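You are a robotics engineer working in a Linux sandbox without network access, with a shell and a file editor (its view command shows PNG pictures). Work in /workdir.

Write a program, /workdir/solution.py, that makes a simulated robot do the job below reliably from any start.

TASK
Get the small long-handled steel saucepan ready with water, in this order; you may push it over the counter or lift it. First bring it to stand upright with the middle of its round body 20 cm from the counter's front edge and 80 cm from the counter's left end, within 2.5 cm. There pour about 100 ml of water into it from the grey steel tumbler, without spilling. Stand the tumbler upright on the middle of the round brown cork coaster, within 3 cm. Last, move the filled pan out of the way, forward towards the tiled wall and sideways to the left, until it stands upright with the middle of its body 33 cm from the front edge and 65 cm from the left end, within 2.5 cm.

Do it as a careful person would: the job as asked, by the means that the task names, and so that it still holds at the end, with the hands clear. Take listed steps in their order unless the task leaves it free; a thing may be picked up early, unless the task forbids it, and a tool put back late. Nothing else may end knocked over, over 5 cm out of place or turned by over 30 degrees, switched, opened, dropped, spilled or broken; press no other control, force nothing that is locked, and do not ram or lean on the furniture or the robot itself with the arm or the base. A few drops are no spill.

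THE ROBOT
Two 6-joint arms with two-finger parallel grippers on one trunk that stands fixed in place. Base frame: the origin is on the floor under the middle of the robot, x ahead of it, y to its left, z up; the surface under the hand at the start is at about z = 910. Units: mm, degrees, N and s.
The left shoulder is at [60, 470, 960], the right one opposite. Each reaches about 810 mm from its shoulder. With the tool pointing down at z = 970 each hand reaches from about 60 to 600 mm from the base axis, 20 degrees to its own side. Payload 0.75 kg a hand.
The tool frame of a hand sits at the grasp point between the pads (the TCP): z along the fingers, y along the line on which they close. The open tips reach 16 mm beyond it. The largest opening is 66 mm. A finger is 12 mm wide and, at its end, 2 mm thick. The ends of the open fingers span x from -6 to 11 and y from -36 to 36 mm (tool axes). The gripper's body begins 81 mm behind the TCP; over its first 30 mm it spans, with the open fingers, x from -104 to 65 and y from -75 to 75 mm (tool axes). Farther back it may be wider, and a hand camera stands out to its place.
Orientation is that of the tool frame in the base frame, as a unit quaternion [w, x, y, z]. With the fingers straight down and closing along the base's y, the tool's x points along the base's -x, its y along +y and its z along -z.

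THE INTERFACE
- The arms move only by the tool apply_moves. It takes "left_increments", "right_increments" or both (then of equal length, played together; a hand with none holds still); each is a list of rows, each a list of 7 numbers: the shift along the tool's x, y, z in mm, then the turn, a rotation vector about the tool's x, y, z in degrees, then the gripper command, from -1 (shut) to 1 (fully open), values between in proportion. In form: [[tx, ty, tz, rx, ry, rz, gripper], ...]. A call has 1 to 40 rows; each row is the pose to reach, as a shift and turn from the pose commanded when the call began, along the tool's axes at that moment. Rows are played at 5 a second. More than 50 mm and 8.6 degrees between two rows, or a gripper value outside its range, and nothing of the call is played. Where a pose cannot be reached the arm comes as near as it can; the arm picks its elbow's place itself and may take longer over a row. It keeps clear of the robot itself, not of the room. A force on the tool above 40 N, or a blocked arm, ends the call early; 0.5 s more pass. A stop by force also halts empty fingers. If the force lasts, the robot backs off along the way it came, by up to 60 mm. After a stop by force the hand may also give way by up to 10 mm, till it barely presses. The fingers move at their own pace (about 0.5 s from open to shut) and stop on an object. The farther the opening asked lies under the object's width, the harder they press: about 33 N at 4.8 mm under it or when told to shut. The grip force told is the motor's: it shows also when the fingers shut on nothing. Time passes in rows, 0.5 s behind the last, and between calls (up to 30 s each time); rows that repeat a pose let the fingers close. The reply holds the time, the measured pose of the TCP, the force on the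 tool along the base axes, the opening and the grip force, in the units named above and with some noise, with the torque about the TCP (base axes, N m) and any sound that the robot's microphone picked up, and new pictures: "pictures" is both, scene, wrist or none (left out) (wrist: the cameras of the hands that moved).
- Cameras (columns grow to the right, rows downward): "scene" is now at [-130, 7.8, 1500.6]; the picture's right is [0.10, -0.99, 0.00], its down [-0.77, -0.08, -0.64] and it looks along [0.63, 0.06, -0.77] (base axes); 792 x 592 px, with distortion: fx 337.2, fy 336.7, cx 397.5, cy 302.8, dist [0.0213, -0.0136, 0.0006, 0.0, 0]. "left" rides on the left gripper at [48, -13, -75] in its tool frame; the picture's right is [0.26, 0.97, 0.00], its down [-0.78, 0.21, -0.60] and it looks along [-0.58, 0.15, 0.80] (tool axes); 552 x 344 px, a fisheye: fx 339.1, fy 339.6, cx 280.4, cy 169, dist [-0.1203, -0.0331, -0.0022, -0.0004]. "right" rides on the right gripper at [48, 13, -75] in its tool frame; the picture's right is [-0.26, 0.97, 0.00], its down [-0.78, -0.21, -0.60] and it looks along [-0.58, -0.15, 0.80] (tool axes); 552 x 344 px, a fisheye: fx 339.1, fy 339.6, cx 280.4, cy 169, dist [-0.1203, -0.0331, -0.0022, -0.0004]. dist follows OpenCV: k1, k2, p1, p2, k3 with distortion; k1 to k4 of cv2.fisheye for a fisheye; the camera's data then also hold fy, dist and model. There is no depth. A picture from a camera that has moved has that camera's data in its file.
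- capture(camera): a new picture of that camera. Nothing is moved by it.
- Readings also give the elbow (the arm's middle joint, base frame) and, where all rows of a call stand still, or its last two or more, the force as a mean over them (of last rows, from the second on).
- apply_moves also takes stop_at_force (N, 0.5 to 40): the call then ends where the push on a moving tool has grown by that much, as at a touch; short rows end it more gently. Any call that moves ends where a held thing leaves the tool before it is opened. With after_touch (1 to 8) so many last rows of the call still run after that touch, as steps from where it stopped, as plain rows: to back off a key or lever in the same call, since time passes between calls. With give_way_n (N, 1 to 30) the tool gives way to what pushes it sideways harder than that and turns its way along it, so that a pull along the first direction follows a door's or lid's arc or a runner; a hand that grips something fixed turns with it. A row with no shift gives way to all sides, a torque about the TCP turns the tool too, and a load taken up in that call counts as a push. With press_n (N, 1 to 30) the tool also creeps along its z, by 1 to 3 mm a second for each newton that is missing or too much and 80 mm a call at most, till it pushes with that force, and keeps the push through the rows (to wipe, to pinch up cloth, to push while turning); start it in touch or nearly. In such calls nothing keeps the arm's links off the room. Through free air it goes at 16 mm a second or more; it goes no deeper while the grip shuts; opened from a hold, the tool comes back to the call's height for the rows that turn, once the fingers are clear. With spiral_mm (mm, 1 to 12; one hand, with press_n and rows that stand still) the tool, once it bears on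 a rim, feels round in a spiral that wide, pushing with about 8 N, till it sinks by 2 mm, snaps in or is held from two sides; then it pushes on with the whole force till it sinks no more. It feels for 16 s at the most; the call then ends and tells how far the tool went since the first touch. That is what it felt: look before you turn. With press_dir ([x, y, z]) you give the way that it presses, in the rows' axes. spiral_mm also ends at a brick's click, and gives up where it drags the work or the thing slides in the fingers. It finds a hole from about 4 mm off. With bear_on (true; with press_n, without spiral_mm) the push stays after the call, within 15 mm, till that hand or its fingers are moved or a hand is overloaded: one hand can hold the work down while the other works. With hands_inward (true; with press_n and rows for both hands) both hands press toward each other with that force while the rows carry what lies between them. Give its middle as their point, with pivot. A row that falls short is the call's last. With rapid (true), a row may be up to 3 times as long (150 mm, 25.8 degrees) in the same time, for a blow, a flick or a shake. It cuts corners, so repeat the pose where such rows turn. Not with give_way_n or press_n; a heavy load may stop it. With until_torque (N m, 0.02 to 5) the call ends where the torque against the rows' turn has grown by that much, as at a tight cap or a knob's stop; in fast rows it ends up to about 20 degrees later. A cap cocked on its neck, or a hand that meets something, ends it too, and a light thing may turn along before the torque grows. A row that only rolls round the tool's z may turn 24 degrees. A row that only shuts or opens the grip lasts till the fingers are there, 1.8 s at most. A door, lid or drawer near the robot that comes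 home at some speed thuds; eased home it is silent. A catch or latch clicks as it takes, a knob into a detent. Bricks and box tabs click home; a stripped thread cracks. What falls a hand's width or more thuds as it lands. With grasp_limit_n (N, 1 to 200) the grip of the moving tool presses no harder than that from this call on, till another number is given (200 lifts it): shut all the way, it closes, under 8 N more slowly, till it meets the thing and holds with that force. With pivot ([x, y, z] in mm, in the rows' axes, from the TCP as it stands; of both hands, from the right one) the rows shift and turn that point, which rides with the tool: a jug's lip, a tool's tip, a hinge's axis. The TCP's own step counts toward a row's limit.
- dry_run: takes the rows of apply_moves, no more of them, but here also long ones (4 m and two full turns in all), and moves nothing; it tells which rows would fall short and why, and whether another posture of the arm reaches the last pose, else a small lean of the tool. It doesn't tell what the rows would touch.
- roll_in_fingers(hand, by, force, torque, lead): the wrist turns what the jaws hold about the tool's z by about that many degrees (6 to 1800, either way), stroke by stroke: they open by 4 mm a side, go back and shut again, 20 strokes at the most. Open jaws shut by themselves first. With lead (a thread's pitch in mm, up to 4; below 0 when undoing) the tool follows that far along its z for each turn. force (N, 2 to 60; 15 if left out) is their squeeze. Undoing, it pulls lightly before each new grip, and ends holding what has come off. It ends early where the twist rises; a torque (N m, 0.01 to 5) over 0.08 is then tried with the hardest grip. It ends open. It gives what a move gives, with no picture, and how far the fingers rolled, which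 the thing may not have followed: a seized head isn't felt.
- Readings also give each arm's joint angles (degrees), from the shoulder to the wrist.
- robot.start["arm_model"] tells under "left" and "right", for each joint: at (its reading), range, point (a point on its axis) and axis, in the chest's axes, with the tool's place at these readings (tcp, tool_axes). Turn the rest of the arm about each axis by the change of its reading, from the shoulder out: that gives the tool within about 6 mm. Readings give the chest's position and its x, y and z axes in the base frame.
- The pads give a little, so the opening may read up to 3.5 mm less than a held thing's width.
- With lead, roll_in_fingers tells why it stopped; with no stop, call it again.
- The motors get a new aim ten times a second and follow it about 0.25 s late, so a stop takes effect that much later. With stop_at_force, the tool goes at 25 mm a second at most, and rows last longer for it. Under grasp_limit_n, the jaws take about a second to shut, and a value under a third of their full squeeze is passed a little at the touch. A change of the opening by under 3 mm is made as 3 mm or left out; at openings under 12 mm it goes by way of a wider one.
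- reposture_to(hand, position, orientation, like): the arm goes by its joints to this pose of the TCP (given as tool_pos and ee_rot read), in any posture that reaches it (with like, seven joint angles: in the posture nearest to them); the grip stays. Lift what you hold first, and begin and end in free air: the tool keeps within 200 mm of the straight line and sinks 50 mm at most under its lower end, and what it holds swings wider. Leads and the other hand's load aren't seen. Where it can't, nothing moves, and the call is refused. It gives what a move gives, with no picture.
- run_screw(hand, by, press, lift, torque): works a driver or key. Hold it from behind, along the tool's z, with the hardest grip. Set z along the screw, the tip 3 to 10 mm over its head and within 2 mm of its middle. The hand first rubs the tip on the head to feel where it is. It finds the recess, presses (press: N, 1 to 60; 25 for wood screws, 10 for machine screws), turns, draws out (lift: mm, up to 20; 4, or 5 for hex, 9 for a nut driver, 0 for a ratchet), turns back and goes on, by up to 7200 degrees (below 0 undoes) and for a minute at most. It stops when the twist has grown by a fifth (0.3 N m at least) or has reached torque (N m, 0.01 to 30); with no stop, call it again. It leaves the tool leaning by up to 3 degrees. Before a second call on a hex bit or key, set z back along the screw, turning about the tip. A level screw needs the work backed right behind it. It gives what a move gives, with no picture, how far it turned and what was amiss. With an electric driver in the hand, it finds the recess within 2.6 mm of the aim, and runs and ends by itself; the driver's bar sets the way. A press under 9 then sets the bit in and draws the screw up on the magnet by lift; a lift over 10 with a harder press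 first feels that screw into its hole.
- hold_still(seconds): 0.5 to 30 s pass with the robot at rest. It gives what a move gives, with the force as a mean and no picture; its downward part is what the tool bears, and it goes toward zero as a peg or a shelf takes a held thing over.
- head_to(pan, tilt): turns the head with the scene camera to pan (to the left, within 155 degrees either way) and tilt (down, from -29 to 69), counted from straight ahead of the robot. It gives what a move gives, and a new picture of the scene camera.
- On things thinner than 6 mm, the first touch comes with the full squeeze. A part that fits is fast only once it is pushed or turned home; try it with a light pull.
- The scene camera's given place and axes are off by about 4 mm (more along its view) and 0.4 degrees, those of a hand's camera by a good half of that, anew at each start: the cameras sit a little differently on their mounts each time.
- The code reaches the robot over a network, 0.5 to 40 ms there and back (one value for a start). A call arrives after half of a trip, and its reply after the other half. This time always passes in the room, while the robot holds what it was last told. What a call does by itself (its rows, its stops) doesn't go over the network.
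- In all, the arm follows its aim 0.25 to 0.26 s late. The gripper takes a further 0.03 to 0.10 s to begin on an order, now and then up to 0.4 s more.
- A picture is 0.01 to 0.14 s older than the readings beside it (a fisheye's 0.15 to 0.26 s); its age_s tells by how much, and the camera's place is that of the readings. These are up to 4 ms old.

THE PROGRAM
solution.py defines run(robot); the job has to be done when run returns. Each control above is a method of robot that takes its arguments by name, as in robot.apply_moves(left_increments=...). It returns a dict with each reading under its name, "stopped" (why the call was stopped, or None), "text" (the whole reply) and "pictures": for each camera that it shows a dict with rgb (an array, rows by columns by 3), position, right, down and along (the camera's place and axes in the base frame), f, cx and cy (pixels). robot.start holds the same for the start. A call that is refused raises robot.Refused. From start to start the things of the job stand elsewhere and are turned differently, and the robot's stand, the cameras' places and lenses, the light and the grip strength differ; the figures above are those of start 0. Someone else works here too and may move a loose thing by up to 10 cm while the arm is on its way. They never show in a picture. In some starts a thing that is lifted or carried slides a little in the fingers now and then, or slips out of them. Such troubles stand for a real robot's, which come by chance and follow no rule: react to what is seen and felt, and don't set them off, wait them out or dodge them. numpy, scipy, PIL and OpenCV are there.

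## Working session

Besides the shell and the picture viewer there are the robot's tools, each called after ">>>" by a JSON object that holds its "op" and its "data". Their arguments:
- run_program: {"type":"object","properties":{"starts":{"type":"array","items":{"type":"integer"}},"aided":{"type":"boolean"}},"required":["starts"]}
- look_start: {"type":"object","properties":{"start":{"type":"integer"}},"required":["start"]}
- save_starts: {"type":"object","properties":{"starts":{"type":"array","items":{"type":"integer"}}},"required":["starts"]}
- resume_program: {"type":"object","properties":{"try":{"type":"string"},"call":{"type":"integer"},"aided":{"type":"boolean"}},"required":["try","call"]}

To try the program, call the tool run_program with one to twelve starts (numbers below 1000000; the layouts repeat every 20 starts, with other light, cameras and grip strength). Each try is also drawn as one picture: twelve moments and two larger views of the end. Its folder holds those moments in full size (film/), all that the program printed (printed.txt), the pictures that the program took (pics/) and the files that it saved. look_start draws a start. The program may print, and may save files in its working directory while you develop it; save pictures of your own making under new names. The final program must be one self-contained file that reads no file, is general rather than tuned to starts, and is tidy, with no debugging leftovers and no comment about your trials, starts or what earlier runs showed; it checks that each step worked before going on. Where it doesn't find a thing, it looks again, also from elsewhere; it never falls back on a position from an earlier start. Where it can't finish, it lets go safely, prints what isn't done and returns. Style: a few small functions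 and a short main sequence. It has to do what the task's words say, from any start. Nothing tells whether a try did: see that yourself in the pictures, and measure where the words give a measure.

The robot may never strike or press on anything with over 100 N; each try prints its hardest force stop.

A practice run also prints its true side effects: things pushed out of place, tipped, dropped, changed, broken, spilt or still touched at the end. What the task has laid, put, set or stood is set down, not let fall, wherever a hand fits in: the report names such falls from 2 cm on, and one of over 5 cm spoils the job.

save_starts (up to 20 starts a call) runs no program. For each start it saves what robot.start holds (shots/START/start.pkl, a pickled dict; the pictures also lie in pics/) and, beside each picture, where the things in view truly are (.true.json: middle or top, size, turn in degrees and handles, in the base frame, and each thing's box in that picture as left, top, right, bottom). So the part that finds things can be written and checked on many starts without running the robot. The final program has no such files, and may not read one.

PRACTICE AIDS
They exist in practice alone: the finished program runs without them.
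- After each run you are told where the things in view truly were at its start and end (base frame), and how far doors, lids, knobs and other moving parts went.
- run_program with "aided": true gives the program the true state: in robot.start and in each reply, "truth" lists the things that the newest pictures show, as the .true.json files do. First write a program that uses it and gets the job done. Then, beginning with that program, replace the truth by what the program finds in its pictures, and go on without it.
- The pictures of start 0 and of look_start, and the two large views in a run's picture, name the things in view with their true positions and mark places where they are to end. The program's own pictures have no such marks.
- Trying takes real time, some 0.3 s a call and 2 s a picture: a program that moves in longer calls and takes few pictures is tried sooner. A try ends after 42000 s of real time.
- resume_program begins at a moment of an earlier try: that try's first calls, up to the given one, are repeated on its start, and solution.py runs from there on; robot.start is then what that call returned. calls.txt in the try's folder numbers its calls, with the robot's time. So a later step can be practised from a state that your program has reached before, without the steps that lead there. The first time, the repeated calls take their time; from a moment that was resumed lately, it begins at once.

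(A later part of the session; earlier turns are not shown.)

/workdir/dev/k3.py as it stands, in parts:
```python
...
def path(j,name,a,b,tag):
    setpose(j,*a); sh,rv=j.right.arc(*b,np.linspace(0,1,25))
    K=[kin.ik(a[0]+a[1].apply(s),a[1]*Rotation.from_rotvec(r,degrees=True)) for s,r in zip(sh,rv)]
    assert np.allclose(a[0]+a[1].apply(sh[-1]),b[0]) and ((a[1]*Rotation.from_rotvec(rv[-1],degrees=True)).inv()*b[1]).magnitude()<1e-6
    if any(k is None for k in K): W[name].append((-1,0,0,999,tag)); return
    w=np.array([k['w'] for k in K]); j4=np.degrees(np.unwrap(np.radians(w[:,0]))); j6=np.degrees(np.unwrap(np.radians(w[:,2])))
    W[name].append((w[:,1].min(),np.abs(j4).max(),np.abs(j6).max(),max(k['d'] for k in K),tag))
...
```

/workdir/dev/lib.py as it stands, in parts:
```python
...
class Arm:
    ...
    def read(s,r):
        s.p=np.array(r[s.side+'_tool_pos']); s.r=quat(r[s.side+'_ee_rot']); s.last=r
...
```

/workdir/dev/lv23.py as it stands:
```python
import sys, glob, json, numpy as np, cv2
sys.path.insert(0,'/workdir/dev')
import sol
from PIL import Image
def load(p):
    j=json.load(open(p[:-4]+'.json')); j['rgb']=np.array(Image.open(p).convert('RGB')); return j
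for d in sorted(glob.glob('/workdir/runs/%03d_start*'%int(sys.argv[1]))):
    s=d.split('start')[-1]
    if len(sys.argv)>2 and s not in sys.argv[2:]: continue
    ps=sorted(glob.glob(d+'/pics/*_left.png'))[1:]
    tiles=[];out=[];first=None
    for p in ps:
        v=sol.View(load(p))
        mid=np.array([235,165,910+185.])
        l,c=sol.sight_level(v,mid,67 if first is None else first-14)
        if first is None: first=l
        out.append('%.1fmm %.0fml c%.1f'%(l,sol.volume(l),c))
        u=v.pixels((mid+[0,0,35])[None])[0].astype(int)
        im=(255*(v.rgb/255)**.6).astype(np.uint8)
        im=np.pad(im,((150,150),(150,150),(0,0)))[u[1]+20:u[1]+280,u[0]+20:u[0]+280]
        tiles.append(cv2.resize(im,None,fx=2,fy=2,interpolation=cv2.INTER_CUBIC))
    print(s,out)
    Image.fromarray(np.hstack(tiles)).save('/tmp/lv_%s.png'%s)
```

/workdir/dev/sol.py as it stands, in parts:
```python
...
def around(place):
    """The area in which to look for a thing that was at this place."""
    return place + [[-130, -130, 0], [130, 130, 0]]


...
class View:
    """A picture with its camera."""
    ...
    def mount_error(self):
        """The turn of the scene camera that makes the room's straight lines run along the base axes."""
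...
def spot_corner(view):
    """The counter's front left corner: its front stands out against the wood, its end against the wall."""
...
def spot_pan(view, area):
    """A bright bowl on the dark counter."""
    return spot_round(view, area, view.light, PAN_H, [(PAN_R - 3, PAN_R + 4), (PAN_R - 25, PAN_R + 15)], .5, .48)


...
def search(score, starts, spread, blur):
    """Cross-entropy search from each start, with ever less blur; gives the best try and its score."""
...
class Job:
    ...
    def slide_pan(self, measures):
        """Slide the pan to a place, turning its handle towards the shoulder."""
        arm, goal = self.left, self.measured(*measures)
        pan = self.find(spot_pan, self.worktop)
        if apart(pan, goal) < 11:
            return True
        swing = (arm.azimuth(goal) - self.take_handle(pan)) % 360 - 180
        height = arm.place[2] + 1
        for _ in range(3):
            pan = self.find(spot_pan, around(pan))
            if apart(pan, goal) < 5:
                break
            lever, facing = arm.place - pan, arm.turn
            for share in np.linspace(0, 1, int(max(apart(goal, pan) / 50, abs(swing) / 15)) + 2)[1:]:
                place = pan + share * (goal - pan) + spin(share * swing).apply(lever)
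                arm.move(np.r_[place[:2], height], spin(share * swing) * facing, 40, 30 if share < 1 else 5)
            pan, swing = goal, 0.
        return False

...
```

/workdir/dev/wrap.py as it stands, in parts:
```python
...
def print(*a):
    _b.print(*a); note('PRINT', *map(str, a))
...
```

>>> {"op": "run_program", "data": {"starts": [2012,2033,2054,2075,2096,2117,2138,2159,2167,2181,2204,2225], "aided": false}}

```text
start 2012: the program ran to its end; ended at 244 s after 133 calls; force stops 0; side effects: none; picture: runs/026_start2012/film.png
truly, at the start (base frame, mm): milk pan middle [298.0, 255.0, 959.0], turned 90.0 degrees; granite counter top [620.0, -150.0, 910.0], turned -90.0 degrees; steel tumbler middle [490.0, -239.0, 957.0], turned 81.0 degrees; coaster middle [635.0, -244.0, 913.0], turned 166.0 degrees; kitchen scale tare button middle [528.0, 309.0, 929.0], slid to -0.0 (shut 0.0, open 2.0); mortar middle [590.0, 610.0, 955.0], turned -90.0 degrees; kitchen scale middle [610.0, 370.0, 919.0], turned -86.0 degrees; teaspoon middle [605.0, -455.0, 918.0], turned 6.0 degrees; top drawer middle [472.0, 490.0, 779.0], slid to 0.0 (shut 0.0, open 475.0)
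truly, at the end (base frame, mm): milk pan middle [496.0, 199.0, 959.0], turned 146.0 degrees; granite counter top [620.0, -150.0, 910.0], turned -90.0 degrees; steel tumbler middle [644.0, -246.0, 963.0], turned 74.0 degrees; coaster middle [635.0, -244.0, 913.0], turned 166.0 degrees; kitchen scale tare button middle [528.0, 309.0, 929.0], slid to -0.0 (shut 0.0, open 2.0); mortar middle [590.0, 610.0, 955.0], turned -90.0 degrees; kitchen scale middle [610.0, 370.0, 919.0], turned -86.0 degrees; top drawer middle [472.0, 490.0, 779.0], slid to 0.0 (shut 0.0, open 475.0)
truly, parts that move: kitchen scale tare button slides from 0 (shut) to 2 (open) mm: -0 at the start, -0 to -0 on the way, -0 at the end; top drawer slides from 0 (shut) to 475 (open) mm: 0 at the start, 0 to 0 on the way, 0 at the end; kettle switch turns from 0 (shut) to 14 (open) degrees: 0 at the start, 0 to 0 on the way, 0 at the end; grinder dial turns from 0 (shut) to 144 (open) degrees: 0 at the start, 0 to 0 on the way, 0 at the end; kettle lid turns from 0 (shut) to 82 (open) degrees: -0 at the start, -0 to -0 on the way, -0 at the end; second drawer slides from 0 (shut) to 475 (open) mm: 0 at the start, 0 to 0 on the way, 0 at the end
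Done, with 96 ml in the pan.

start 2033: the program ran to its end; ended at 348 s after 181 calls; force stops 0; side effects: none; picture: runs/026_start2033/film.png
truly, at the start (base frame, mm): milk pan middle [440.0, 95.0, 959.0], turned 90.0 degrees; granite counter top [720.0, -250.0, 910.0], turned -90.0 degrees; steel tumbler middle [426.0, -209.0, 957.0], turned -157.0 degrees; coaster middle [760.0, -234.0, 913.0], turned -36.0 degrees
truly, at the end (base frame, mm): milk pan middle [599.0, 89.0, 959.0], turned 148.0 degrees; granite counter top [720.0, -250.0, 910.0], turned -90.0 degrees; steel tumbler middle [751.0, -240.0, 963.0], turned -180.0 degrees; coaster middle [760.0, -234.0, 913.0], turned -36.0 degrees
truly, parts that move: kettle switch turns from 0 (shut) to 14 (open) degrees: 0 at the start, 0 to 0 on the way, 0 at the end; grinder dial turns from 0 (shut) to 144 (open) degrees: 0 at the start, 0 to 0 on the way, 0 at the end; kitchen scale tare button slides from 0 (shut) to 2 (open) mm: -0 at the start, -0 to -0 on the way, -0 at the end; top drawer slides from 0 (shut) to 475 (open) mm: 0 at the start, 0 to 0 on the way, 0 at the end; second drawer slides from 0 (shut) to 475 (open) mm: 0 at the start, 0 to 0 on the way, 0 at the end; kettle lid turns from 0 (shut) to 82 (open) degrees: -0 at the start, -0 to -0 on the way, -0 at the end
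Trouble: the tumbler has slid in the fingers
Done, with 100 ml in the pan.

start 2054: the program ran to its end; ended at 314 s after 169 calls; force stops 0; side effects: none; picture: runs/026_start2054/film.png
truly, at the start (base frame, mm): milk pan middle [385.0, 142.0, 959.0], turned 90.0 degrees; granite counter top [620.0, -250.0, 910.0], turned -90.0 degrees; steel tumbler middle [445.0, -251.0, 957.0], turned -111.0 degrees; coaster middle [636.0, -248.0, 913.0], turned -60.0 degrees; mortar middle [590.0, 510.0, 955.0], turned -90.0 degrees; kitchen scale tare button middle [528.0, 209.0, 929.0], slid to -0.0 (shut 0.0, open 2.0); pestle middle [610.0, 625.0, 929.0], turned -2.0 degrees; top drawer middle [472.0, 390.0, 779.0], slid to 0.0 (shut 0.0, open 475.0)
truly, at the end (base frame, mm): milk pan middle [504.0, 96.0, 959.0], turned 138.0 degrees; granite counter top [620.0, -250.0, 910.0], turned -90.0 degrees; steel tumbler middle [648.0, -250.0, 963.0], turned -145.0 degrees; coaster middle [636.0, -248.0, 913.0], turned -60.0 degrees; mortar middle [590.0, 510.0, 955.0], turned -90.0 degrees
truly, parts that move: kitchen scale tare button slides from 0 (shut) to 2 (open) mm: -0 at the start, -0 to -0 on the way, -0 at the end; top drawer slides from 0 (shut) to 475 (open) mm: 0 at the start, 0 to 0 on the way, 0 at the end; kettle switch turns from 0 (shut) to 14 (open) degrees: 0 at the start, 0 to 0 on the way, 0 at the end; grinder dial turns from 0 (shut) to 144 (open) degrees: 0 at the start, 0 to 0 on the way, 0 at the end; kettle lid turns from 0 (shut) to 82 (open) degrees: -0 at the start, -0 to -0 on the way, -0 at the end; second drawer slides from 0 (shut) to 475 (open) mm: 0 at the start, 0 to 0 on the way, 0 at the end
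Trouble: the tumbler has slid in the fingers
Done, with 101 ml in the pan.

start 2075: the program ran to its end; ended at 252 s after 135 calls; force stops 0; side effects: none; picture: runs/026_start2075/film.png
truly, at the start (base frame, mm): milk pan middle [408.0, 307.0, 959.0], turned 90.0 degrees; granite counter top [620.0, -100.0, 910.0], turned -90.0 degrees; steel tumbler middle [316.0, -100.0, 957.0], turned -37.0 degrees; coaster middle [573.0, -20.0, 913.0], turned 157.0 degrees; kitchen scale tare button middle [528.0, 359.0, 929.0], slid to -0.0 (shut 0.0, open 2.0); teaspoon middle [605.0, -405.0, 918.0], turned 6.0 degrees; tea strainer middle [635.0, -570.0, 934.0], turned -2.0 degrees
truly, at the end (base frame, mm): milk pan middle [494.0, 237.0, 959.0], turned 150.0 degrees; granite counter top [620.0, -100.0, 910.0], turned -90.0 degrees; steel tumbler middle [578.0, -16.0, 963.0], turned -50.0 degrees; coaster middle [573.0, -20.0, 913.0], turned 157.0 degrees; kitchen scale tare button middle [528.0, 359.0, 929.0], slid to -0.0 (shut 0.0, open 2.0); kitchen scale middle [610.0, 420.0, 919.0], turned -86.0 degrees; mortar middle [590.0, 660.0, 955.0], turned -90.0 degrees
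truly, parts that move: kitchen scale tare button slides from 0 (shut) to 2 (open) mm: -0 at the start, -0 to -0 on the way, -0 at the end; top drawer slides from 0 (shut) to 475 (open) mm: 0 at the start, 0 to 0 on the way, 0 at the end; kettle switch turns from 0 (shut) to 14 (open) degrees: 0 at the start, 0 to 0 on the way, 0 at the end; narrow unit drawer slides from 0 (shut) to 475 (open) mm: 0 at the start, 0 to 0 on the way, 0 at the end; induction plate heat dial turns from 210 (shut) to 0 (open) degrees: 210 at the start, 210 to 210 on the way, 210 at the end; grinder dial turns from 0 (shut) to 144 (open) degrees: 0 at the start, 0 to 0 on the way, 0 at the end; second drawer slides from 0 (shut) to 475 (open) mm: 0 at the start, 0 to 0 on the way, 0 at the end; kettle lid turns from 0 (shut) to 82 (open) degrees: -0 at the start, -0 to -0 on the way, -0 at the end
Done, with 98 ml in the pan.

start 2096: the program ran to its end; ended at 256 s after 135 calls; force stops 0; side effects: none; picture: runs/026_start2096/film.png
truly, at the start (base frame, mm): milk pan middle [308.0, 167.0, 959.0], turned 90.0 degrees; granite counter top [620.0, -250.0, 910.0], turned -90.0 degrees; steel tumbler middle [406.0, -225.0, 957.0], turned 85.0 degrees; coaster middle [612.0, -389.0, 913.0], turned 159.0 degrees; mortar middle [590.0, 510.0, 955.0], turned -90.0 degrees; kitchen scale tare button middle [528.0, 209.0, 929.0], slid to -0.0 (shut 0.0, open 2.0); pestle middle [610.0, 625.0, 929.0], turned -2.0 degrees; top drawer middle [472.0, 390.0, 779.0], slid to 0.0 (shut 0.0, open 475.0)
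truly, at the end (base frame, mm): milk pan middle [505.0, 97.0, 959.0], turned 140.0 degrees; granite counter top [620.0, -250.0, 910.0], turned -90.0 degrees; steel tumbler middle [620.0, -391.0, 963.0], turned 60.0 degrees; coaster middle [612.0, -389.0, 913.0], turned 159.0 degrees; mortar middle [590.0, 510.0, 955.0], turned -90.0 degrees; kitchen scale tare button middle [528.0, 209.0, 929.0], slid to -0.0 (shut 0.0, open 2.0)
truly, parts that move: kitchen scale tare button slides from 0 (shut) to 2 (open) mm: -0 at the start, -0 to -0 on the way, -0 at the end; top drawer slides from 0 (shut) to 475 (open) mm: 0 at the start, 0 to 0 on the way, 0 at the end; kettle switch turns from 0 (shut) to 14 (open) degrees: 0 at the start, 0 to 0 on the way, 0 at the end; grinder dial turns from 0 (shut) to 144 (open) degrees: 0 at the start, 0 to 0 on the way, 0 at the end; kettle lid turns from 0 (shut) to 82 (open) degrees: -0 at the start, -0 to -0 on the way, -0 at the end; second drawer slides from 0 (shut) to 475 (open) mm: 0 at the start, 0 to 0 on the way, 0 at the end
Done, with 99 ml in the pan.

start 2117: the program ran to its end; ended at 324 s after 172 calls; force stops 0; side effects: none; picture: runs/026_start2117/film.png
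truly, at the start (base frame, mm): milk pan middle [358.0, 253.0, 959.0], turned 90.0 degrees; granite counter top [620.0, 0.0, 910.0], turned -90.0 degrees; steel tumbler middle [352.0, 8.0, 957.0], turned -176.0 degrees; coaster middle [652.0, -100.0, 913.0], turned -8.0 degrees; kitchen scale tare button middle [528.0, 459.0, 929.0], slid to -0.0 (shut 0.0, open 2.0); tea strainer middle [635.0, -470.0, 934.0], turned -2.0 degrees; teaspoon middle [605.0, -305.0, 918.0], turned 6.0 degrees; grinder dial middle [702.0, 231.0, 982.0], turned to 0.0 degrees (shut 0.0, open 144.0)
truly, at the end (base frame, mm): milk pan middle [488.0, 329.0, 959.0], turned 161.0 degrees; granite counter top [620.0, 0.0, 910.0], turned -90.0 degrees; steel tumbler middle [656.0, -96.0, 963.0], turned 145.0 degrees; coaster middle [652.0, -100.0, 913.0], turned -8.0 degrees; kitchen scale tare button middle [528.0, 459.0, 929.0], slid to -0.0 (shut 0.0, open 2.0); kitchen scale middle [610.0, 520.0, 919.0], turned -86.0 degrees
truly, parts that move: kitchen scale tare button slides from 0 (shut) to 2 (open) mm: -0 at the start, -0 to -0 on the way, -0 at the end; grinder dial turns from 0 (shut) to 144 (open) degrees: 0 at the start, 0 to 0 on the way, 0 at the end; kettle switch turns from 0 (shut) to 14 (open) degrees: 0 at the start, 0 to 0 on the way, 0 at the end; narrow unit drawer slides from 0 (shut) to 475 (open) mm: 0 at the start, 0 to 0 on the way, 0 at the end; induction plate heat dial turns from 210 (shut) to 0 (open) degrees: 210 at the start, 210 to 210 on the way, 210 at the end; top drawer slides from 0 (shut) to 475 (open) mm: 0 at the start, 0 to 0 on the way, 0 at the end; kettle lid turns from 0 (shut) to 82 (open) degrees: -0 at the start, -0 to -0 on the way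, -0 at the end
Trouble: the tumbler has slid in the fingers
Done, with 101 ml in the pan.

start 2138: the program ran to its end; ended at 260 s after 143 calls; force stops 0; side effects: none; picture: runs/026_start2138/film.png
truly, at the start (base frame, mm): milk pan middle [424.0, 447.0, 959.0], turned 90.0 degrees; granite counter top [670.0, 0.0, 910.0], turned -90.0 degrees; steel tumbler middle [567.0, -136.0, 957.0], turned 135.0 degrees; coaster middle [555.0, 6.0, 913.0], turned -88.0 degrees; kitchen scale tare button middle [578.0, 459.0, 929.0], slid to -0.0 (shut 0.0, open 2.0)
truly, at the end (base frame, mm): milk pan middle [547.0, 315.0, 959.0], turned 160.0 degrees; granite counter top [670.0, 0.0, 910.0], turned -90.0 degrees; steel tumbler middle [555.0, 7.0, 963.0], turned 151.0 degrees; coaster middle [555.0, 6.0, 913.0], turned -88.0 degrees; kitchen scale tare button middle [578.0, 459.0, 929.0], slid to -0.0 (shut 0.0, open 2.0)
truly, parts that move: kitchen scale tare button slides from 0 (shut) to 2 (open) mm: -0 at the start, -0 to -0 on the way, -0 at the end; kettle switch turns from 0 (shut) to 14 (open) degrees: 0 at the start, 0 to 0 on the way, 0 at the end; grinder dial turns from 0 (shut) to 144 (open) degrees: 0 at the start, 0 to 0 on the way, 0 at the end; kettle lid turns from 0 (shut) to 82 (open) degrees: -0 at the start, -0 to -0 on the way, -0 at the end; induction plate heat dial turns from 210 (shut) to 0 (open) degrees: 210 at the start, 210 to 210 on the way, 210 at the end; narrow unit drawer slides from 0 (shut) to 475 (open) mm: 0 at the start, 0 to 0 on the way, 0 at the end; top drawer slides from 0 (shut) to 475 (open) mm: 0 at the start, 0 to 0 on the way, 0 at the end; second drawer slides from 0 (shut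) to 475 (open) mm: 0 at the start, 0 to 0 on the way, 0 at the end
Done, with 93 ml in the pan.

start 2159: the program ran to its end; ended at 296 s after 154 calls; force stops 0; side effects: none; picture: runs/026_start2159/film.png
truly, at the start (base frame, mm): milk pan middle [450.0, 162.0, 959.0], turned 90.0 degrees; granite counter top [720.0, -250.0, 910.0], turned -90.0 degrees; steel tumbler middle [509.0, -277.0, 957.0], turned -14.0 degrees; coaster middle [705.0, -291.0, 913.0], turned -125.0 degrees
truly, at the end (base frame, mm): milk pan middle [597.0, 99.0, 959.0], turned 142.0 degrees; granite counter top [720.0, -250.0, 910.0], turned -90.0 degrees; steel tumbler middle [713.0, -291.0, 963.0], turned -21.0 degrees; coaster middle [705.0, -291.0, 913.0], turned -125.0 degrees
truly, parts that move: kettle switch turns from 0 (shut) to 14 (open) degrees: 0 at the start, 0 to 0 on the way, 0 at the end; grinder dial turns from 0 (shut) to 144 (open) degrees: 0 at the start, 0 to 0 on the way, 0 at the end; kettle lid turns from 0 (shut) to 82 (open) degrees: -0 at the start, -0 to -0 on the way, -0 at the end; kitchen scale tare button slides from 0 (shut) to 2 (open) mm: -0 at the start, -0 to -0 on the way, -0 at the end; top drawer slides from 0 (shut) to 475 (open) mm: 0 at the start, 0 to 0 on the way, 0 at the end; second drawer slides from 0 (shut) to 475 (open) mm: 0 at the start, 0 to 0 on the way, 0 at the end
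Trouble: the pan has moved
Done, with 94 ml in the pan.

start 2167: the program ran to its end; ended at 243 s after 131 calls; force stops 0; side effects: none; picture: runs/026_start2167/film.png
truly, at the start (base frame, mm): milk pan middle [432.0, 365.0, 959.0], turned 90.0 degrees; granite counter top [670.0, 0.0, 910.0], turned -90.0 degrees; steel tumbler middle [505.0, -160.0, 957.0], turned 30.0 degrees; coaster middle [634.0, -130.0, 913.0], turned -167.0 degrees
truly, at the end (base frame, mm): milk pan middle [542.0, 318.0, 959.0], turned 160.0 degrees; granite counter top [670.0, 0.0, 910.0], turned -90.0 degrees; steel tumbler middle [642.0, -133.0, 963.0], turned 14.0 degrees; coaster middle [634.0, -130.0, 913.0], turned -167.0 degrees; kitchen scale tare button middle [578.0, 459.0, 929.0], slid to -0.0 (shut 0.0, open 2.0)
truly, parts that move: kitchen scale tare button slides from 0 (shut) to 2 (open) mm: -0 at the start, -0 to -0 on the way, -0 at the end; kettle switch turns from 0 (shut) to 14 (open) degrees: 0 at the start, 0 to 0 on the way, 0 at the end; kettle lid turns from 0 (shut) to 82 (open) degrees: -0 at the start, -0 to -0 on the way, -0 at the end; induction plate heat dial turns from 210 (shut) to 0 (open) degrees: 210 at the start, 210 to 210 on the way, 210 at the end; narrow unit drawer slides from 0 (shut) to 475 (open) mm: 0 at the start, 0 to 0 on the way, 0 at the end; top drawer slides from 0 (shut) to 475 (open) mm: 0 at the start, 0 to 0 on the way, 0 at the end; grinder dial turns from 0 (shut) to 144 (open) degrees: 0 at the start, 0 to 0 on the way, 0 at the end; second drawer slides from 0 (shut) to 475 (open) mm: 0 at the start, 0 to 0 on the way, 0 at the end
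Done, with 96 ml in the pan.

start 2181: the program ran to its end; ended at 247 s after 135 calls; force stops 0; side effects: none; picture: runs/026_start2181/film.png
truly, at the start (base frame, mm): milk pan middle [371.0, 202.0, 959.0], turned 90.0 degrees; granite counter top [620.0, -50.0, 910.0], turned -90.0 degrees; steel tumbler middle [393.0, -10.0, 957.0], turned 166.0 degrees; coaster middle [579.0, -166.0, 913.0], turned -28.0 degrees; kitchen scale tare button middle [528.0, 409.0, 929.0], slid to -0.0 (shut 0.0, open 2.0); teaspoon middle [605.0, -355.0, 918.0], turned 6.0 degrees; tea strainer middle [635.0, -520.0, 934.0], turned -2.0 degrees
truly, at the end (base frame, mm): milk pan middle [490.0, 295.0, 959.0], turned 155.0 degrees; granite counter top [620.0, -50.0, 910.0], turned -90.0 degrees; steel tumbler middle [581.0, -167.0, 963.0], turned 144.0 degrees; coaster middle [579.0, -166.0, 913.0], turned -28.0 degrees; kitchen scale tare button middle [528.0, 409.0, 929.0], slid to -0.0 (shut 0.0, open 2.0); kitchen scale middle [610.0, 470.0, 919.0], turned -86.0 degrees
truly, parts that move: kitchen scale tare button slides from 0 (shut) to 2 (open) mm: -0 at the start, -0 to -0 on the way, -0 at the end; kettle switch turns from 0 (shut) to 14 (open) degrees: 0 at the start, 0 to 0 on the way, 0 at the end; grinder dial turns from 0 (shut) to 144 (open) degrees: 0 at the start, 0 to 0 on the way, 0 at the end; induction plate heat dial turns from 210 (shut) to 0 (open) degrees: 210 at the start, 210 to 210 on the way, 210 at the end; narrow unit drawer slides from 0 (shut) to 475 (open) mm: 0 at the start, 0 to 0 on the way, 0 at the end; top drawer slides from 0 (shut) to 475 (open) mm: 0 at the start, 0 to 0 on the way, 0 at the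 end; kettle lid turns from 0 (shut) to 82 (open) degrees: -0 at the start, -0 to -0 on the way, -0 at the end; second drawer slides from 0 (shut) to 475 (open) mm: 0 at the start, 0 to 0 on the way, 0 at the end
Done, with 97 ml in the pan.

start 2204: the program ran to its end; ended at 253 s after 141 calls; force stops 0; side effects: none; picture: runs/026_start2204/film.png
truly, at the start (base frame, mm): milk pan middle [331.0, 230.0, 959.0], turned 90.0 degrees; granite counter top [620.0, -50.0, 910.0], turned -90.0 degrees; steel tumbler middle [409.0, -177.0, 957.0], turned 141.0 degrees; coaster middle [664.0, -121.0, 913.0], turned 99.0 degrees; teaspoon middle [605.0, -355.0, 918.0], turned 6.0 degrees; tea strainer middle [635.0, -520.0, 934.0], turned -2.0 degrees
truly, at the end (base frame, mm): milk pan middle [497.0, 270.0, 959.0], turned 157.0 degrees; granite counter top [620.0, -50.0, 910.0], turned -90.0 degrees; steel tumbler middle [671.0, -123.0, 963.0], turned 125.0 degrees; coaster middle [664.0, -121.0, 913.0], turned 99.0 degrees; kitchen scale tare button middle [528.0, 409.0, 929.0], slid to -0.0 (shut 0.0, open 2.0); kitchen scale middle [610.0, 470.0, 919.0], turned -86.0 degrees
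truly, parts that move: kitchen scale tare button slides from 0 (shut) to 2 (open) mm: -0 at the start, -0 to -0 on the way, -0 at the end; kettle switch turns from 0 (shut) to 14 (open) degrees: 0 at the start, 0 to 0 on the way, 0 at the end; narrow unit drawer slides from 0 (shut) to 475 (open) mm: 0 at the start, 0 to 0 on the way, 0 at the end; induction plate heat dial turns from 210 (shut) to 0 (open) degrees: 210 at the start, 210 to 210 on the way, 210 at the end; grinder dial turns from 0 (shut) to 144 (open) degrees: 0 at the start, 0 to 0 on the way, 0 at the end; top drawer slides from 0 (shut) to 475 (open) mm: 0 at the start, 0 to 0 on the way, 0 at the end; kettle lid turns from 0 (shut) to 82 (open) degrees: -0 at the start, -0 to -0 on the way, -0 at the end
Done, with 98 ml in the pan.

start 2225: the program ran to its end; ended at 260 s after 138 calls; force stops 0; side effects: none; picture: runs/026_start2225/film.png
truly, at the start (base frame, mm): milk pan middle [550.0, 170.0, 959.0], turned 90.0 degrees; granite counter top [670.0, -100.0, 910.0], turned -90.0 degrees; steel tumbler middle [486.0, -269.0, 957.0], turned -37.0 degrees; coaster middle [716.0, -111.0, 913.0], turned 75.0 degrees; kitchen scale tare button middle [578.0, 359.0, 929.0], slid to -0.0 (shut 0.0, open 2.0); kitchen scale middle [660.0, 420.0, 919.0], turned -86.0 degrees
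truly, at the end (base frame, mm): milk pan middle [539.0, 241.0, 959.0], turned 153.0 degrees; granite counter top [670.0, -100.0, 910.0], turned -90.0 degrees; steel tumbler middle [710.0, -117.0, 963.0], turned -39.0 degrees; coaster middle [716.0, -111.0, 913.0], turned 75.0 degrees; kitchen scale tare button middle [578.0, 359.0, 929.0], slid to -0.0 (shut 0.0, open 2.0)
truly, parts that move: kitchen scale tare button slides from 0 (shut) to 2 (open) mm: -0 at the start, -0 to -0 on the way, -0 at the end; kettle switch turns from 0 (shut) to 14 (open) degrees: 0 at the start, 0 to 0 on the way, 0 at the end; right counter cupboard door turns from 0 (shut) to 108 (open) degrees: 0 at the start, 0 to 0 on the way, 0 at the end; narrow unit drawer slides from 0 (shut) to 475 (open) mm: 0 at the start, 0 to 0 on the way, 0 at the end; grinder dial turns from 0 (shut) to 144 (open) degrees: 0 at the start, 0 to 0 on the way, 0 at the end; top drawer slides from 0 (shut) to 475 (open) mm: 0 at the start, 0 to 0 on the way, 0 at the end; kettle lid turns from 0 (shut) to 82 (open) degrees: -0 at the start, -0 to -0 on the way, -0 at the end; induction plate heat dial turns from 210 (shut) to 0 (open) degrees: 210 at the start, 210 to 210 on the way, 210 at the end
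Done, with 94 ml in the pan.
```

```bash
cd /workdir && cmp dev/sol.py solution.py && cat > dev/judge.py <<'E'
import sys,glob,json,re,numpy as np
sys.path.insert(0,'/workdir/dev'); import sol
from PIL import Image
def load(p):
    j=json.load(open(p[:-4]+'.json')); j['rgb']=np.array(Image.open(p).convert('RGB')); return j
u=lambda a:np.array([np.cos(np.radians(a)),np.sin(np.radians(a))])
def judge(n,rows):
    for s,(p,c,t,m) in rows.items():
        body=np.array(p[:2])-74.5*u(p[2])-3*u(p[2]-90)
        g2=np.array([c[0]-390+330,c[1]+950-650]); g1=np.array([c[0]-390+200,c[1]+950-800,910.])
        d='/workdir/runs/%03d_start%d/pics/'%(n,s)
        sc=sorted(glob.glob(d+'*_scene.png')); le=sorted(glob.glob(d+'*_left.png'))[1:]
        mount=sol.View(load(sc[1])).mount_error()
        # the head camera's own error, from the last picture against the true end place
        end,_=sol.spot_pan(sol.View(load(sc[-1]),mount),sol.around(np.r_[body,910]))
        at=[]
        for f in sc:
            if le[0]<f<le[-1]:
                q,cl=sol.spot_pan(sol.View(load(f),mount),sol.around(g1))
                if cl>1: at.append(np.linalg.norm(q[:2]-(end[:2]-body)-g1[:2]))
        print(s,'pan at pour %2.0f'%max(at),'| pan at end %2.0f'%np.linalg.norm(body-g2),'| tumbler %2.0f'%np.linalg.norm(np.subtract(t,m)))
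E
cat > dev/judge26.py <<'E'
from judge import judge
judge(26,{
2012:((496,199,146),(620,-150),(644,-246),(635,-244)),
2033:((599,89,148),(720,-250),(751,-240),(760,-234)),
2054:((504,96,138),(620,-250),(648,-250),(636,-248)),
2075:((494,237,150),(620,-100),(578,-16),(573,-20)),
2096:((505,97,140),(620,-250),(620,-391),(612,-389)),
2117:((488,329,161),(620,0),(656,-96),(652,-100)),
2138:((547,315,160),(670,0),(555,7),(555,6)),
2159:((597,99,142),(720,-250),(713,-291),(705,-291)),
2167:((542,318,160),(670,0),(642,-133),(634,-130)),
2181:((490,295,155),(620,-50),(581,-167),(579,-166)),
2204:((497,270,157),(620,-50),(671,-123),(664,-121)),
2225:((539,241,153),(670,-100),(710,-117),(716,-111)),
})
E
python dev/judge26.py; python dev/lv23.py 26
```

```text
2012 pan at pour  5 | pan at end  6 | tumbler  9
2033 pan at pour  5 | pan at end  3 | tumbler 11
2054 pan at pour  3 | pan at end  7 | tumbler 12
2075 pan at pour  2 | pan at end  4 | tumbler  6
2096 pan at pour  3 | pan at end  3 | tumbler  8
2117 pan at pour  4 | pan at end  3 | tumbler  6
2138 pan at pour 15 | pan at end 15 | tumbler  1
2159 pan at pour  2 | pan at end  6 | tumbler  8
2167 pan at pour  5 | pan at end 10 | tumbler  9
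2181 pan at pour 14 | pan at end 11 | tumbler  2
2204 pan at pour 20 | pan at end 13 | tumbler  7
2225 pan at pour  7 | pan at end  7 | tumbler  8
2012 ['56.9mm 143ml c1.7', '24.5mm 55ml c1.7', '21.8mm 47ml c1.7']
2033 ['58.3mm 147ml c1.8', '29.9mm 68ml c1.8', '21.9mm 48ml c1.7']
2054 ['58.0mm 147ml c1.6', '29.1mm 66ml c1.5', '21.2mm 46ml c1.6']
2075 ['59.0mm 150ml c1.9', '31.8mm 73ml c1.7', '23.4mm 52ml c1.8']
2096 ['57.3mm 145ml c1.8', '29.9mm 68ml c1.7', '21.4mm 46ml c1.7']
2117 ['55.8mm 140ml c1.4', '33.9mm 79ml c1.4', '18.7mm 39ml c1.3']
2138 ['60.2mm 153ml c1.4', '30.6mm 70ml c1.4', '26.8mm 60ml c1.5']
2159 ['55.8mm 140ml c1.8', '25.5mm 57ml c1.8', '21.2mm 46ml c1.8']
2167 ['60.1mm 153ml c1.8', '28.6mm 65ml c1.7', '25.5mm 57ml c1.7']
2181 ['56.7mm 143ml c1.6', '26.7mm 60ml c1.7', '21.0mm 45ml c1.7']
2204 ['59.0mm 150ml c1.6', '30.9mm 71ml c1.3', '23.4mm 52ml c1.5']
2225 ['56.2mm 142ml c1.6', '24.2mm 54ml c1.6', '21.7mm 47ml c1.7']
```

View /workdir/runs/026_start2033/film.png

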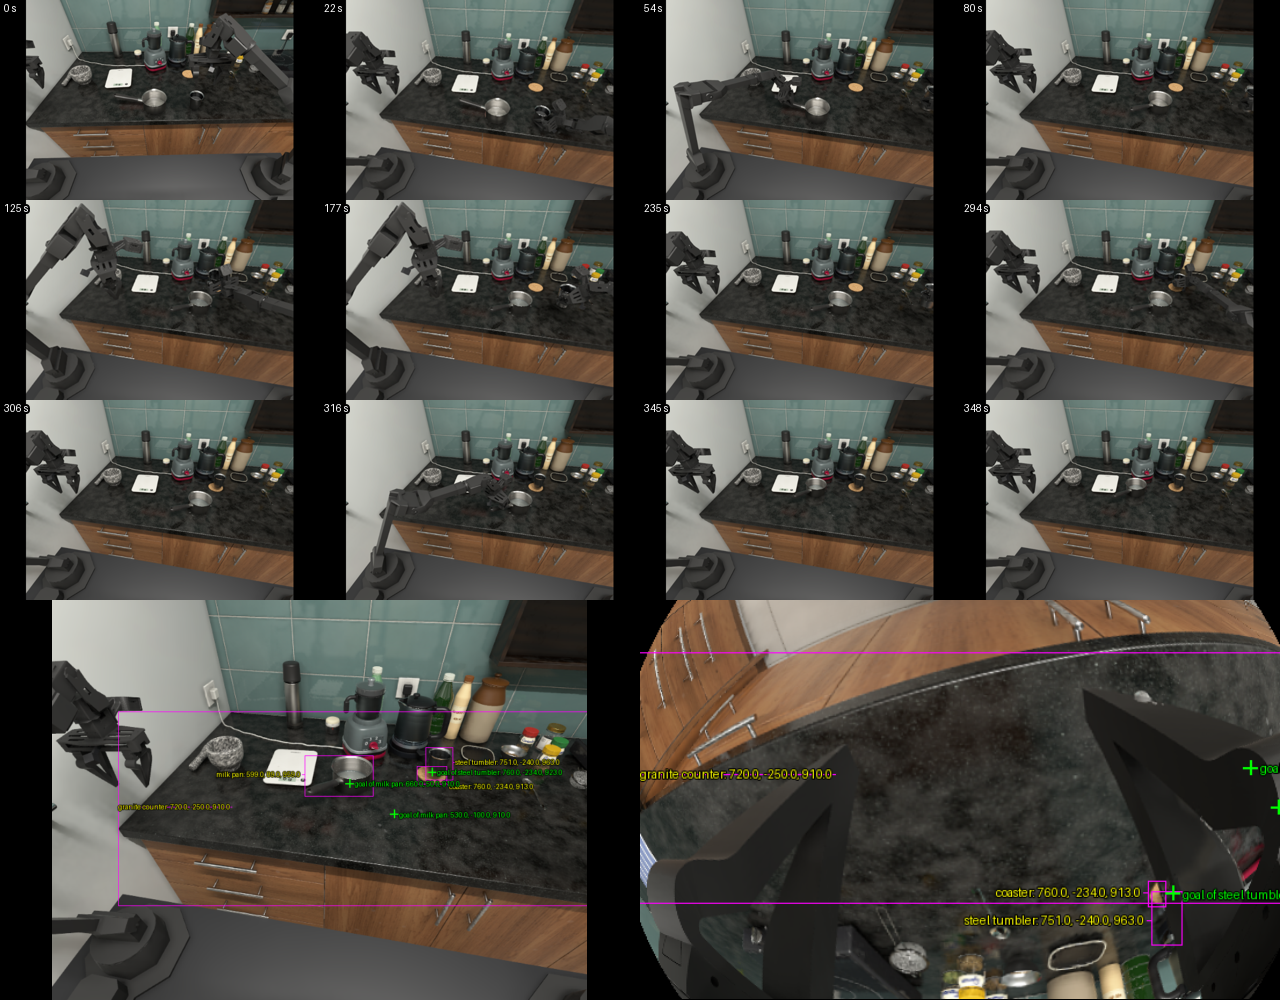

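```bash
cd /workdir && cat > dev/cor.py <<'E'
import sys,glob,json,re,numpy as np
sys.path.insert(0,'/workdir/dev'); import sol
from judge import load
LAY={0:(280,850),1:(230,900),2:(230,800),3:(230,800),4:(230,900),5:(280,850),6:(280,750),7:(280,950),8:(230,800),9:(230,700),10:(280,750),11:(230,700),12:(230,800),13:(330,700),14:(230,700),15:(230,850),16:(230,700),17:(230,950),18:(280,950),19:(330,700)}
PAN={0:(444,203),1:(371,202),2:(372,292),3:(363,160),4:(331,230),5:(550,170),6:(430,194),7:(432,365),8:(389,220),9:(347,181),10:(345,213),11:(308,189),12:(298,255),13:(440,95),14:(385,142),15:(408,307),16:(308,167),17:(358,253),18:(424,447),19:(450,162)}
np.set_printoptions(precision=1,suppress=True)
out=[]
for n in (19,20,21,22,23,25,26):
  for d in sorted(glob.glob('/workdir/runs/%03d_start*'%n)):
    s=int(d.split('start')[-1]); sc=sorted(glob.glob(d+'/pics/*_scene.png'))
    mount=sol.View(load(sc[1])).mount_error(); v=sol.View(load(sc[2]),mount)
    c,cl=sol.spot_corner(v); p=np.array(PAN[s%20])-[3,74.5]
    q,cp=sol.spot_pan(v,sol.around(np.r_[p,910]))
    e=c[:2]-LAY[s%20]; pe=q[:2]-p
    out.append((np.linalg.norm(e-pe),n,s,LAY[s%20][1],e,pe,cl))
out.sort(key=lambda o:-o[0])
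for o in out[:14]: print('%.1f'%o[0],*o[1:6],'%.2f'%o[6])
E=np.array([o[4]-o[5] for o in out]); L=np.array([o[3] for o in out]); print(len(E),'mean',E.mean(0),'sd',E.std(0))
for l in np.unique(L): print(l,(L==l).sum(),E[L==l].mean(0),E[L==l].std(0))
E
cd dev && python cor.py; cd ..; python - <<'E'
import sys,glob,numpy as np
sys.path.insert(0,'/workdir/dev'); import sol
from judge import load
np.set_printoptions(precision=1,suppress=True)
for s in (2204,2138,2181):
    d='/workdir/runs/026_start%d/pics/'%s; sc=sorted(glob.glob(d+'*_scene.png'))
    mount=sol.View(load(sc[1])).mount_error(); c,_=sol.spot_corner(sol.View(load(sc[2]),mount)); g=c+[200,-800,0]
    print(s,[(f[-13:-10],(sol.spot_pan(sol.View(load(f),mount),sol.around(g))[0]-g)[:2].round().tolist()) for f in sc[9:17]])
E
```

```text
12.6 26 2138 950 [ -2.9 -17. ] [-7.3 -5.2] 2.19
12.4 26 2204 900 [  2. -11.] [-1.  1.] 2.37
12.1 22 278 950 [  2.3 -16. ] [-1.  -4.3] 2.11
11.9 26 2181 900 [-0.2 11.5] [ 1.8 -0.2] 2.24
10.3 23 1000 850 [2.9 7.9] [ 6.6 -1.8] 2.18
7.4 19 218 950 [ 3.7 17.7] [ 7.2 11.1] 2.19
7.4 23 1021 900 [2.9 9.4] [3.1 2. ] 2.29
7.2 20 218 950 [ 3.1 17.5] [ 6.4 11.1] 2.22
7.1 21 218 950 [ 3.3 16.9] [ 6.8 10.8] 2.20
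6.4 26 2225 850 [-1.8  5.8] [2.1 0.8] 2.22
6.3 21 147 950 [ 6.7 -8.2] [ 6.1 -1.9] 2.20
6.3 26 2167 950 [ 1.  -4.9] [0.2 1.3] 2.48
5.9 19 147 950 [ 7.4 -8.5] [ 7.4 -2.6] 2.18
5.8 25 307 950 [ 3.7 -9. ] [ 2.4 -3.4] 2.16
70 mean [-0.2 -0.6] sd [1.7 4.6]
700 16 [-0.2 -0. ] [1.3 2.6]
750 4 [-0.9 -0.7] [0.6 2.6]
800 9 [0.4 0.4] [0.7 2.5]
850 11 [-1.3  1.3] [1.7 4. ]
900 7 [ 0.6 -0.5] [1.4 7.3]
950 23 [ 0.1 -2.3] [2.  5.2]
2204 [('029', [-105.0, 68.0]), ('031', [-105.0, 68.0]), ('034', [-106.0, 68.0]), ('040', [5.0, 13.0]), ('042', [14.0, 9.0]), ('050', [-4.0, -9.0]), ('053', [-4.0, -9.0]), ('054', [-4.0, -8.0])]
2138 [('030', [-22.0, -106.0]), ('032', [16.0, -110.0]), ('035', [17.0, -112.0]), ('042', [-8.0, 6.0]), ('044', [-0.0, -2.0]), ('051', [-5.0, 0.0]), ('054', [-5.0, 0.0]), ('055', [-5.0, 0.0])]
2181 [('031', [-60.0, 16.0]), ('033', [-60.0, 16.0]), ('036', [-60.0, 16.0]), ('042', [-2.0, 1.0]), ('049', [-3.0, 1.0]), ('052', [-3.0, 1.0]), ('053', [-3.0, 1.0]), ('068', [-3.0, 1.0])]
```

```bash
cd /workdir && python - <<'E'
import re,glob,numpy as np
res=[]
for n in (19,20,21,24):
  for d in sorted(glob.glob('runs/%03d_start*'%n)):
    T=open(d+'/out.txt').read().splitlines(); c=g=None; held=False; first=False
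    for x in T:
        v=lambda: np.array(re.search(r'\[(.*?)\]',x).group(1).split(),float)[:2]
        if 'spot_corner' in x: c=v()
        m=re.search(r'>slide_pan \((\d+)\.0, (\d+)\.0\)',x)
        if m: g=c+[int(m.group(1)),-int(m.group(2))]; first=True
        if '## spot_pan' in x and first:
            first=False
            if held: res.append(np.linalg.norm(v()-g))
            held=False
        if '<slide_pan False' in x: held=True
res=np.sort(res); print(len(res),res.round().astype(int))
E
```

```text
71 [1 1 1 1 1 1 1 1 2 2 2 2 2 2 2 2 2 2 2 2 2 2 2 3 3 3 3 3 3 3 3 4 4 4 4 4 4
 4 4 4 4 4 4 4 4 4 4 4 4 4 4 4 4 4 4 5 5 5 5 5 5 5 5 5 5 5 6 6 7 8 8]
```

```bash
cd /workdir && sed -i 's/if apart(pan, goal) < 11:/if apart(pan, goal) < 8:/' dev/sol.py && diff dev/sol.py solution.py; cp dev/sol.py solution.py && python -c "import ast;ast.parse(open('solution.py').read())"
```

```text
481c481
<         if apart(pan, goal) < 8:
---
>         if apart(pan, goal) < 11:
```

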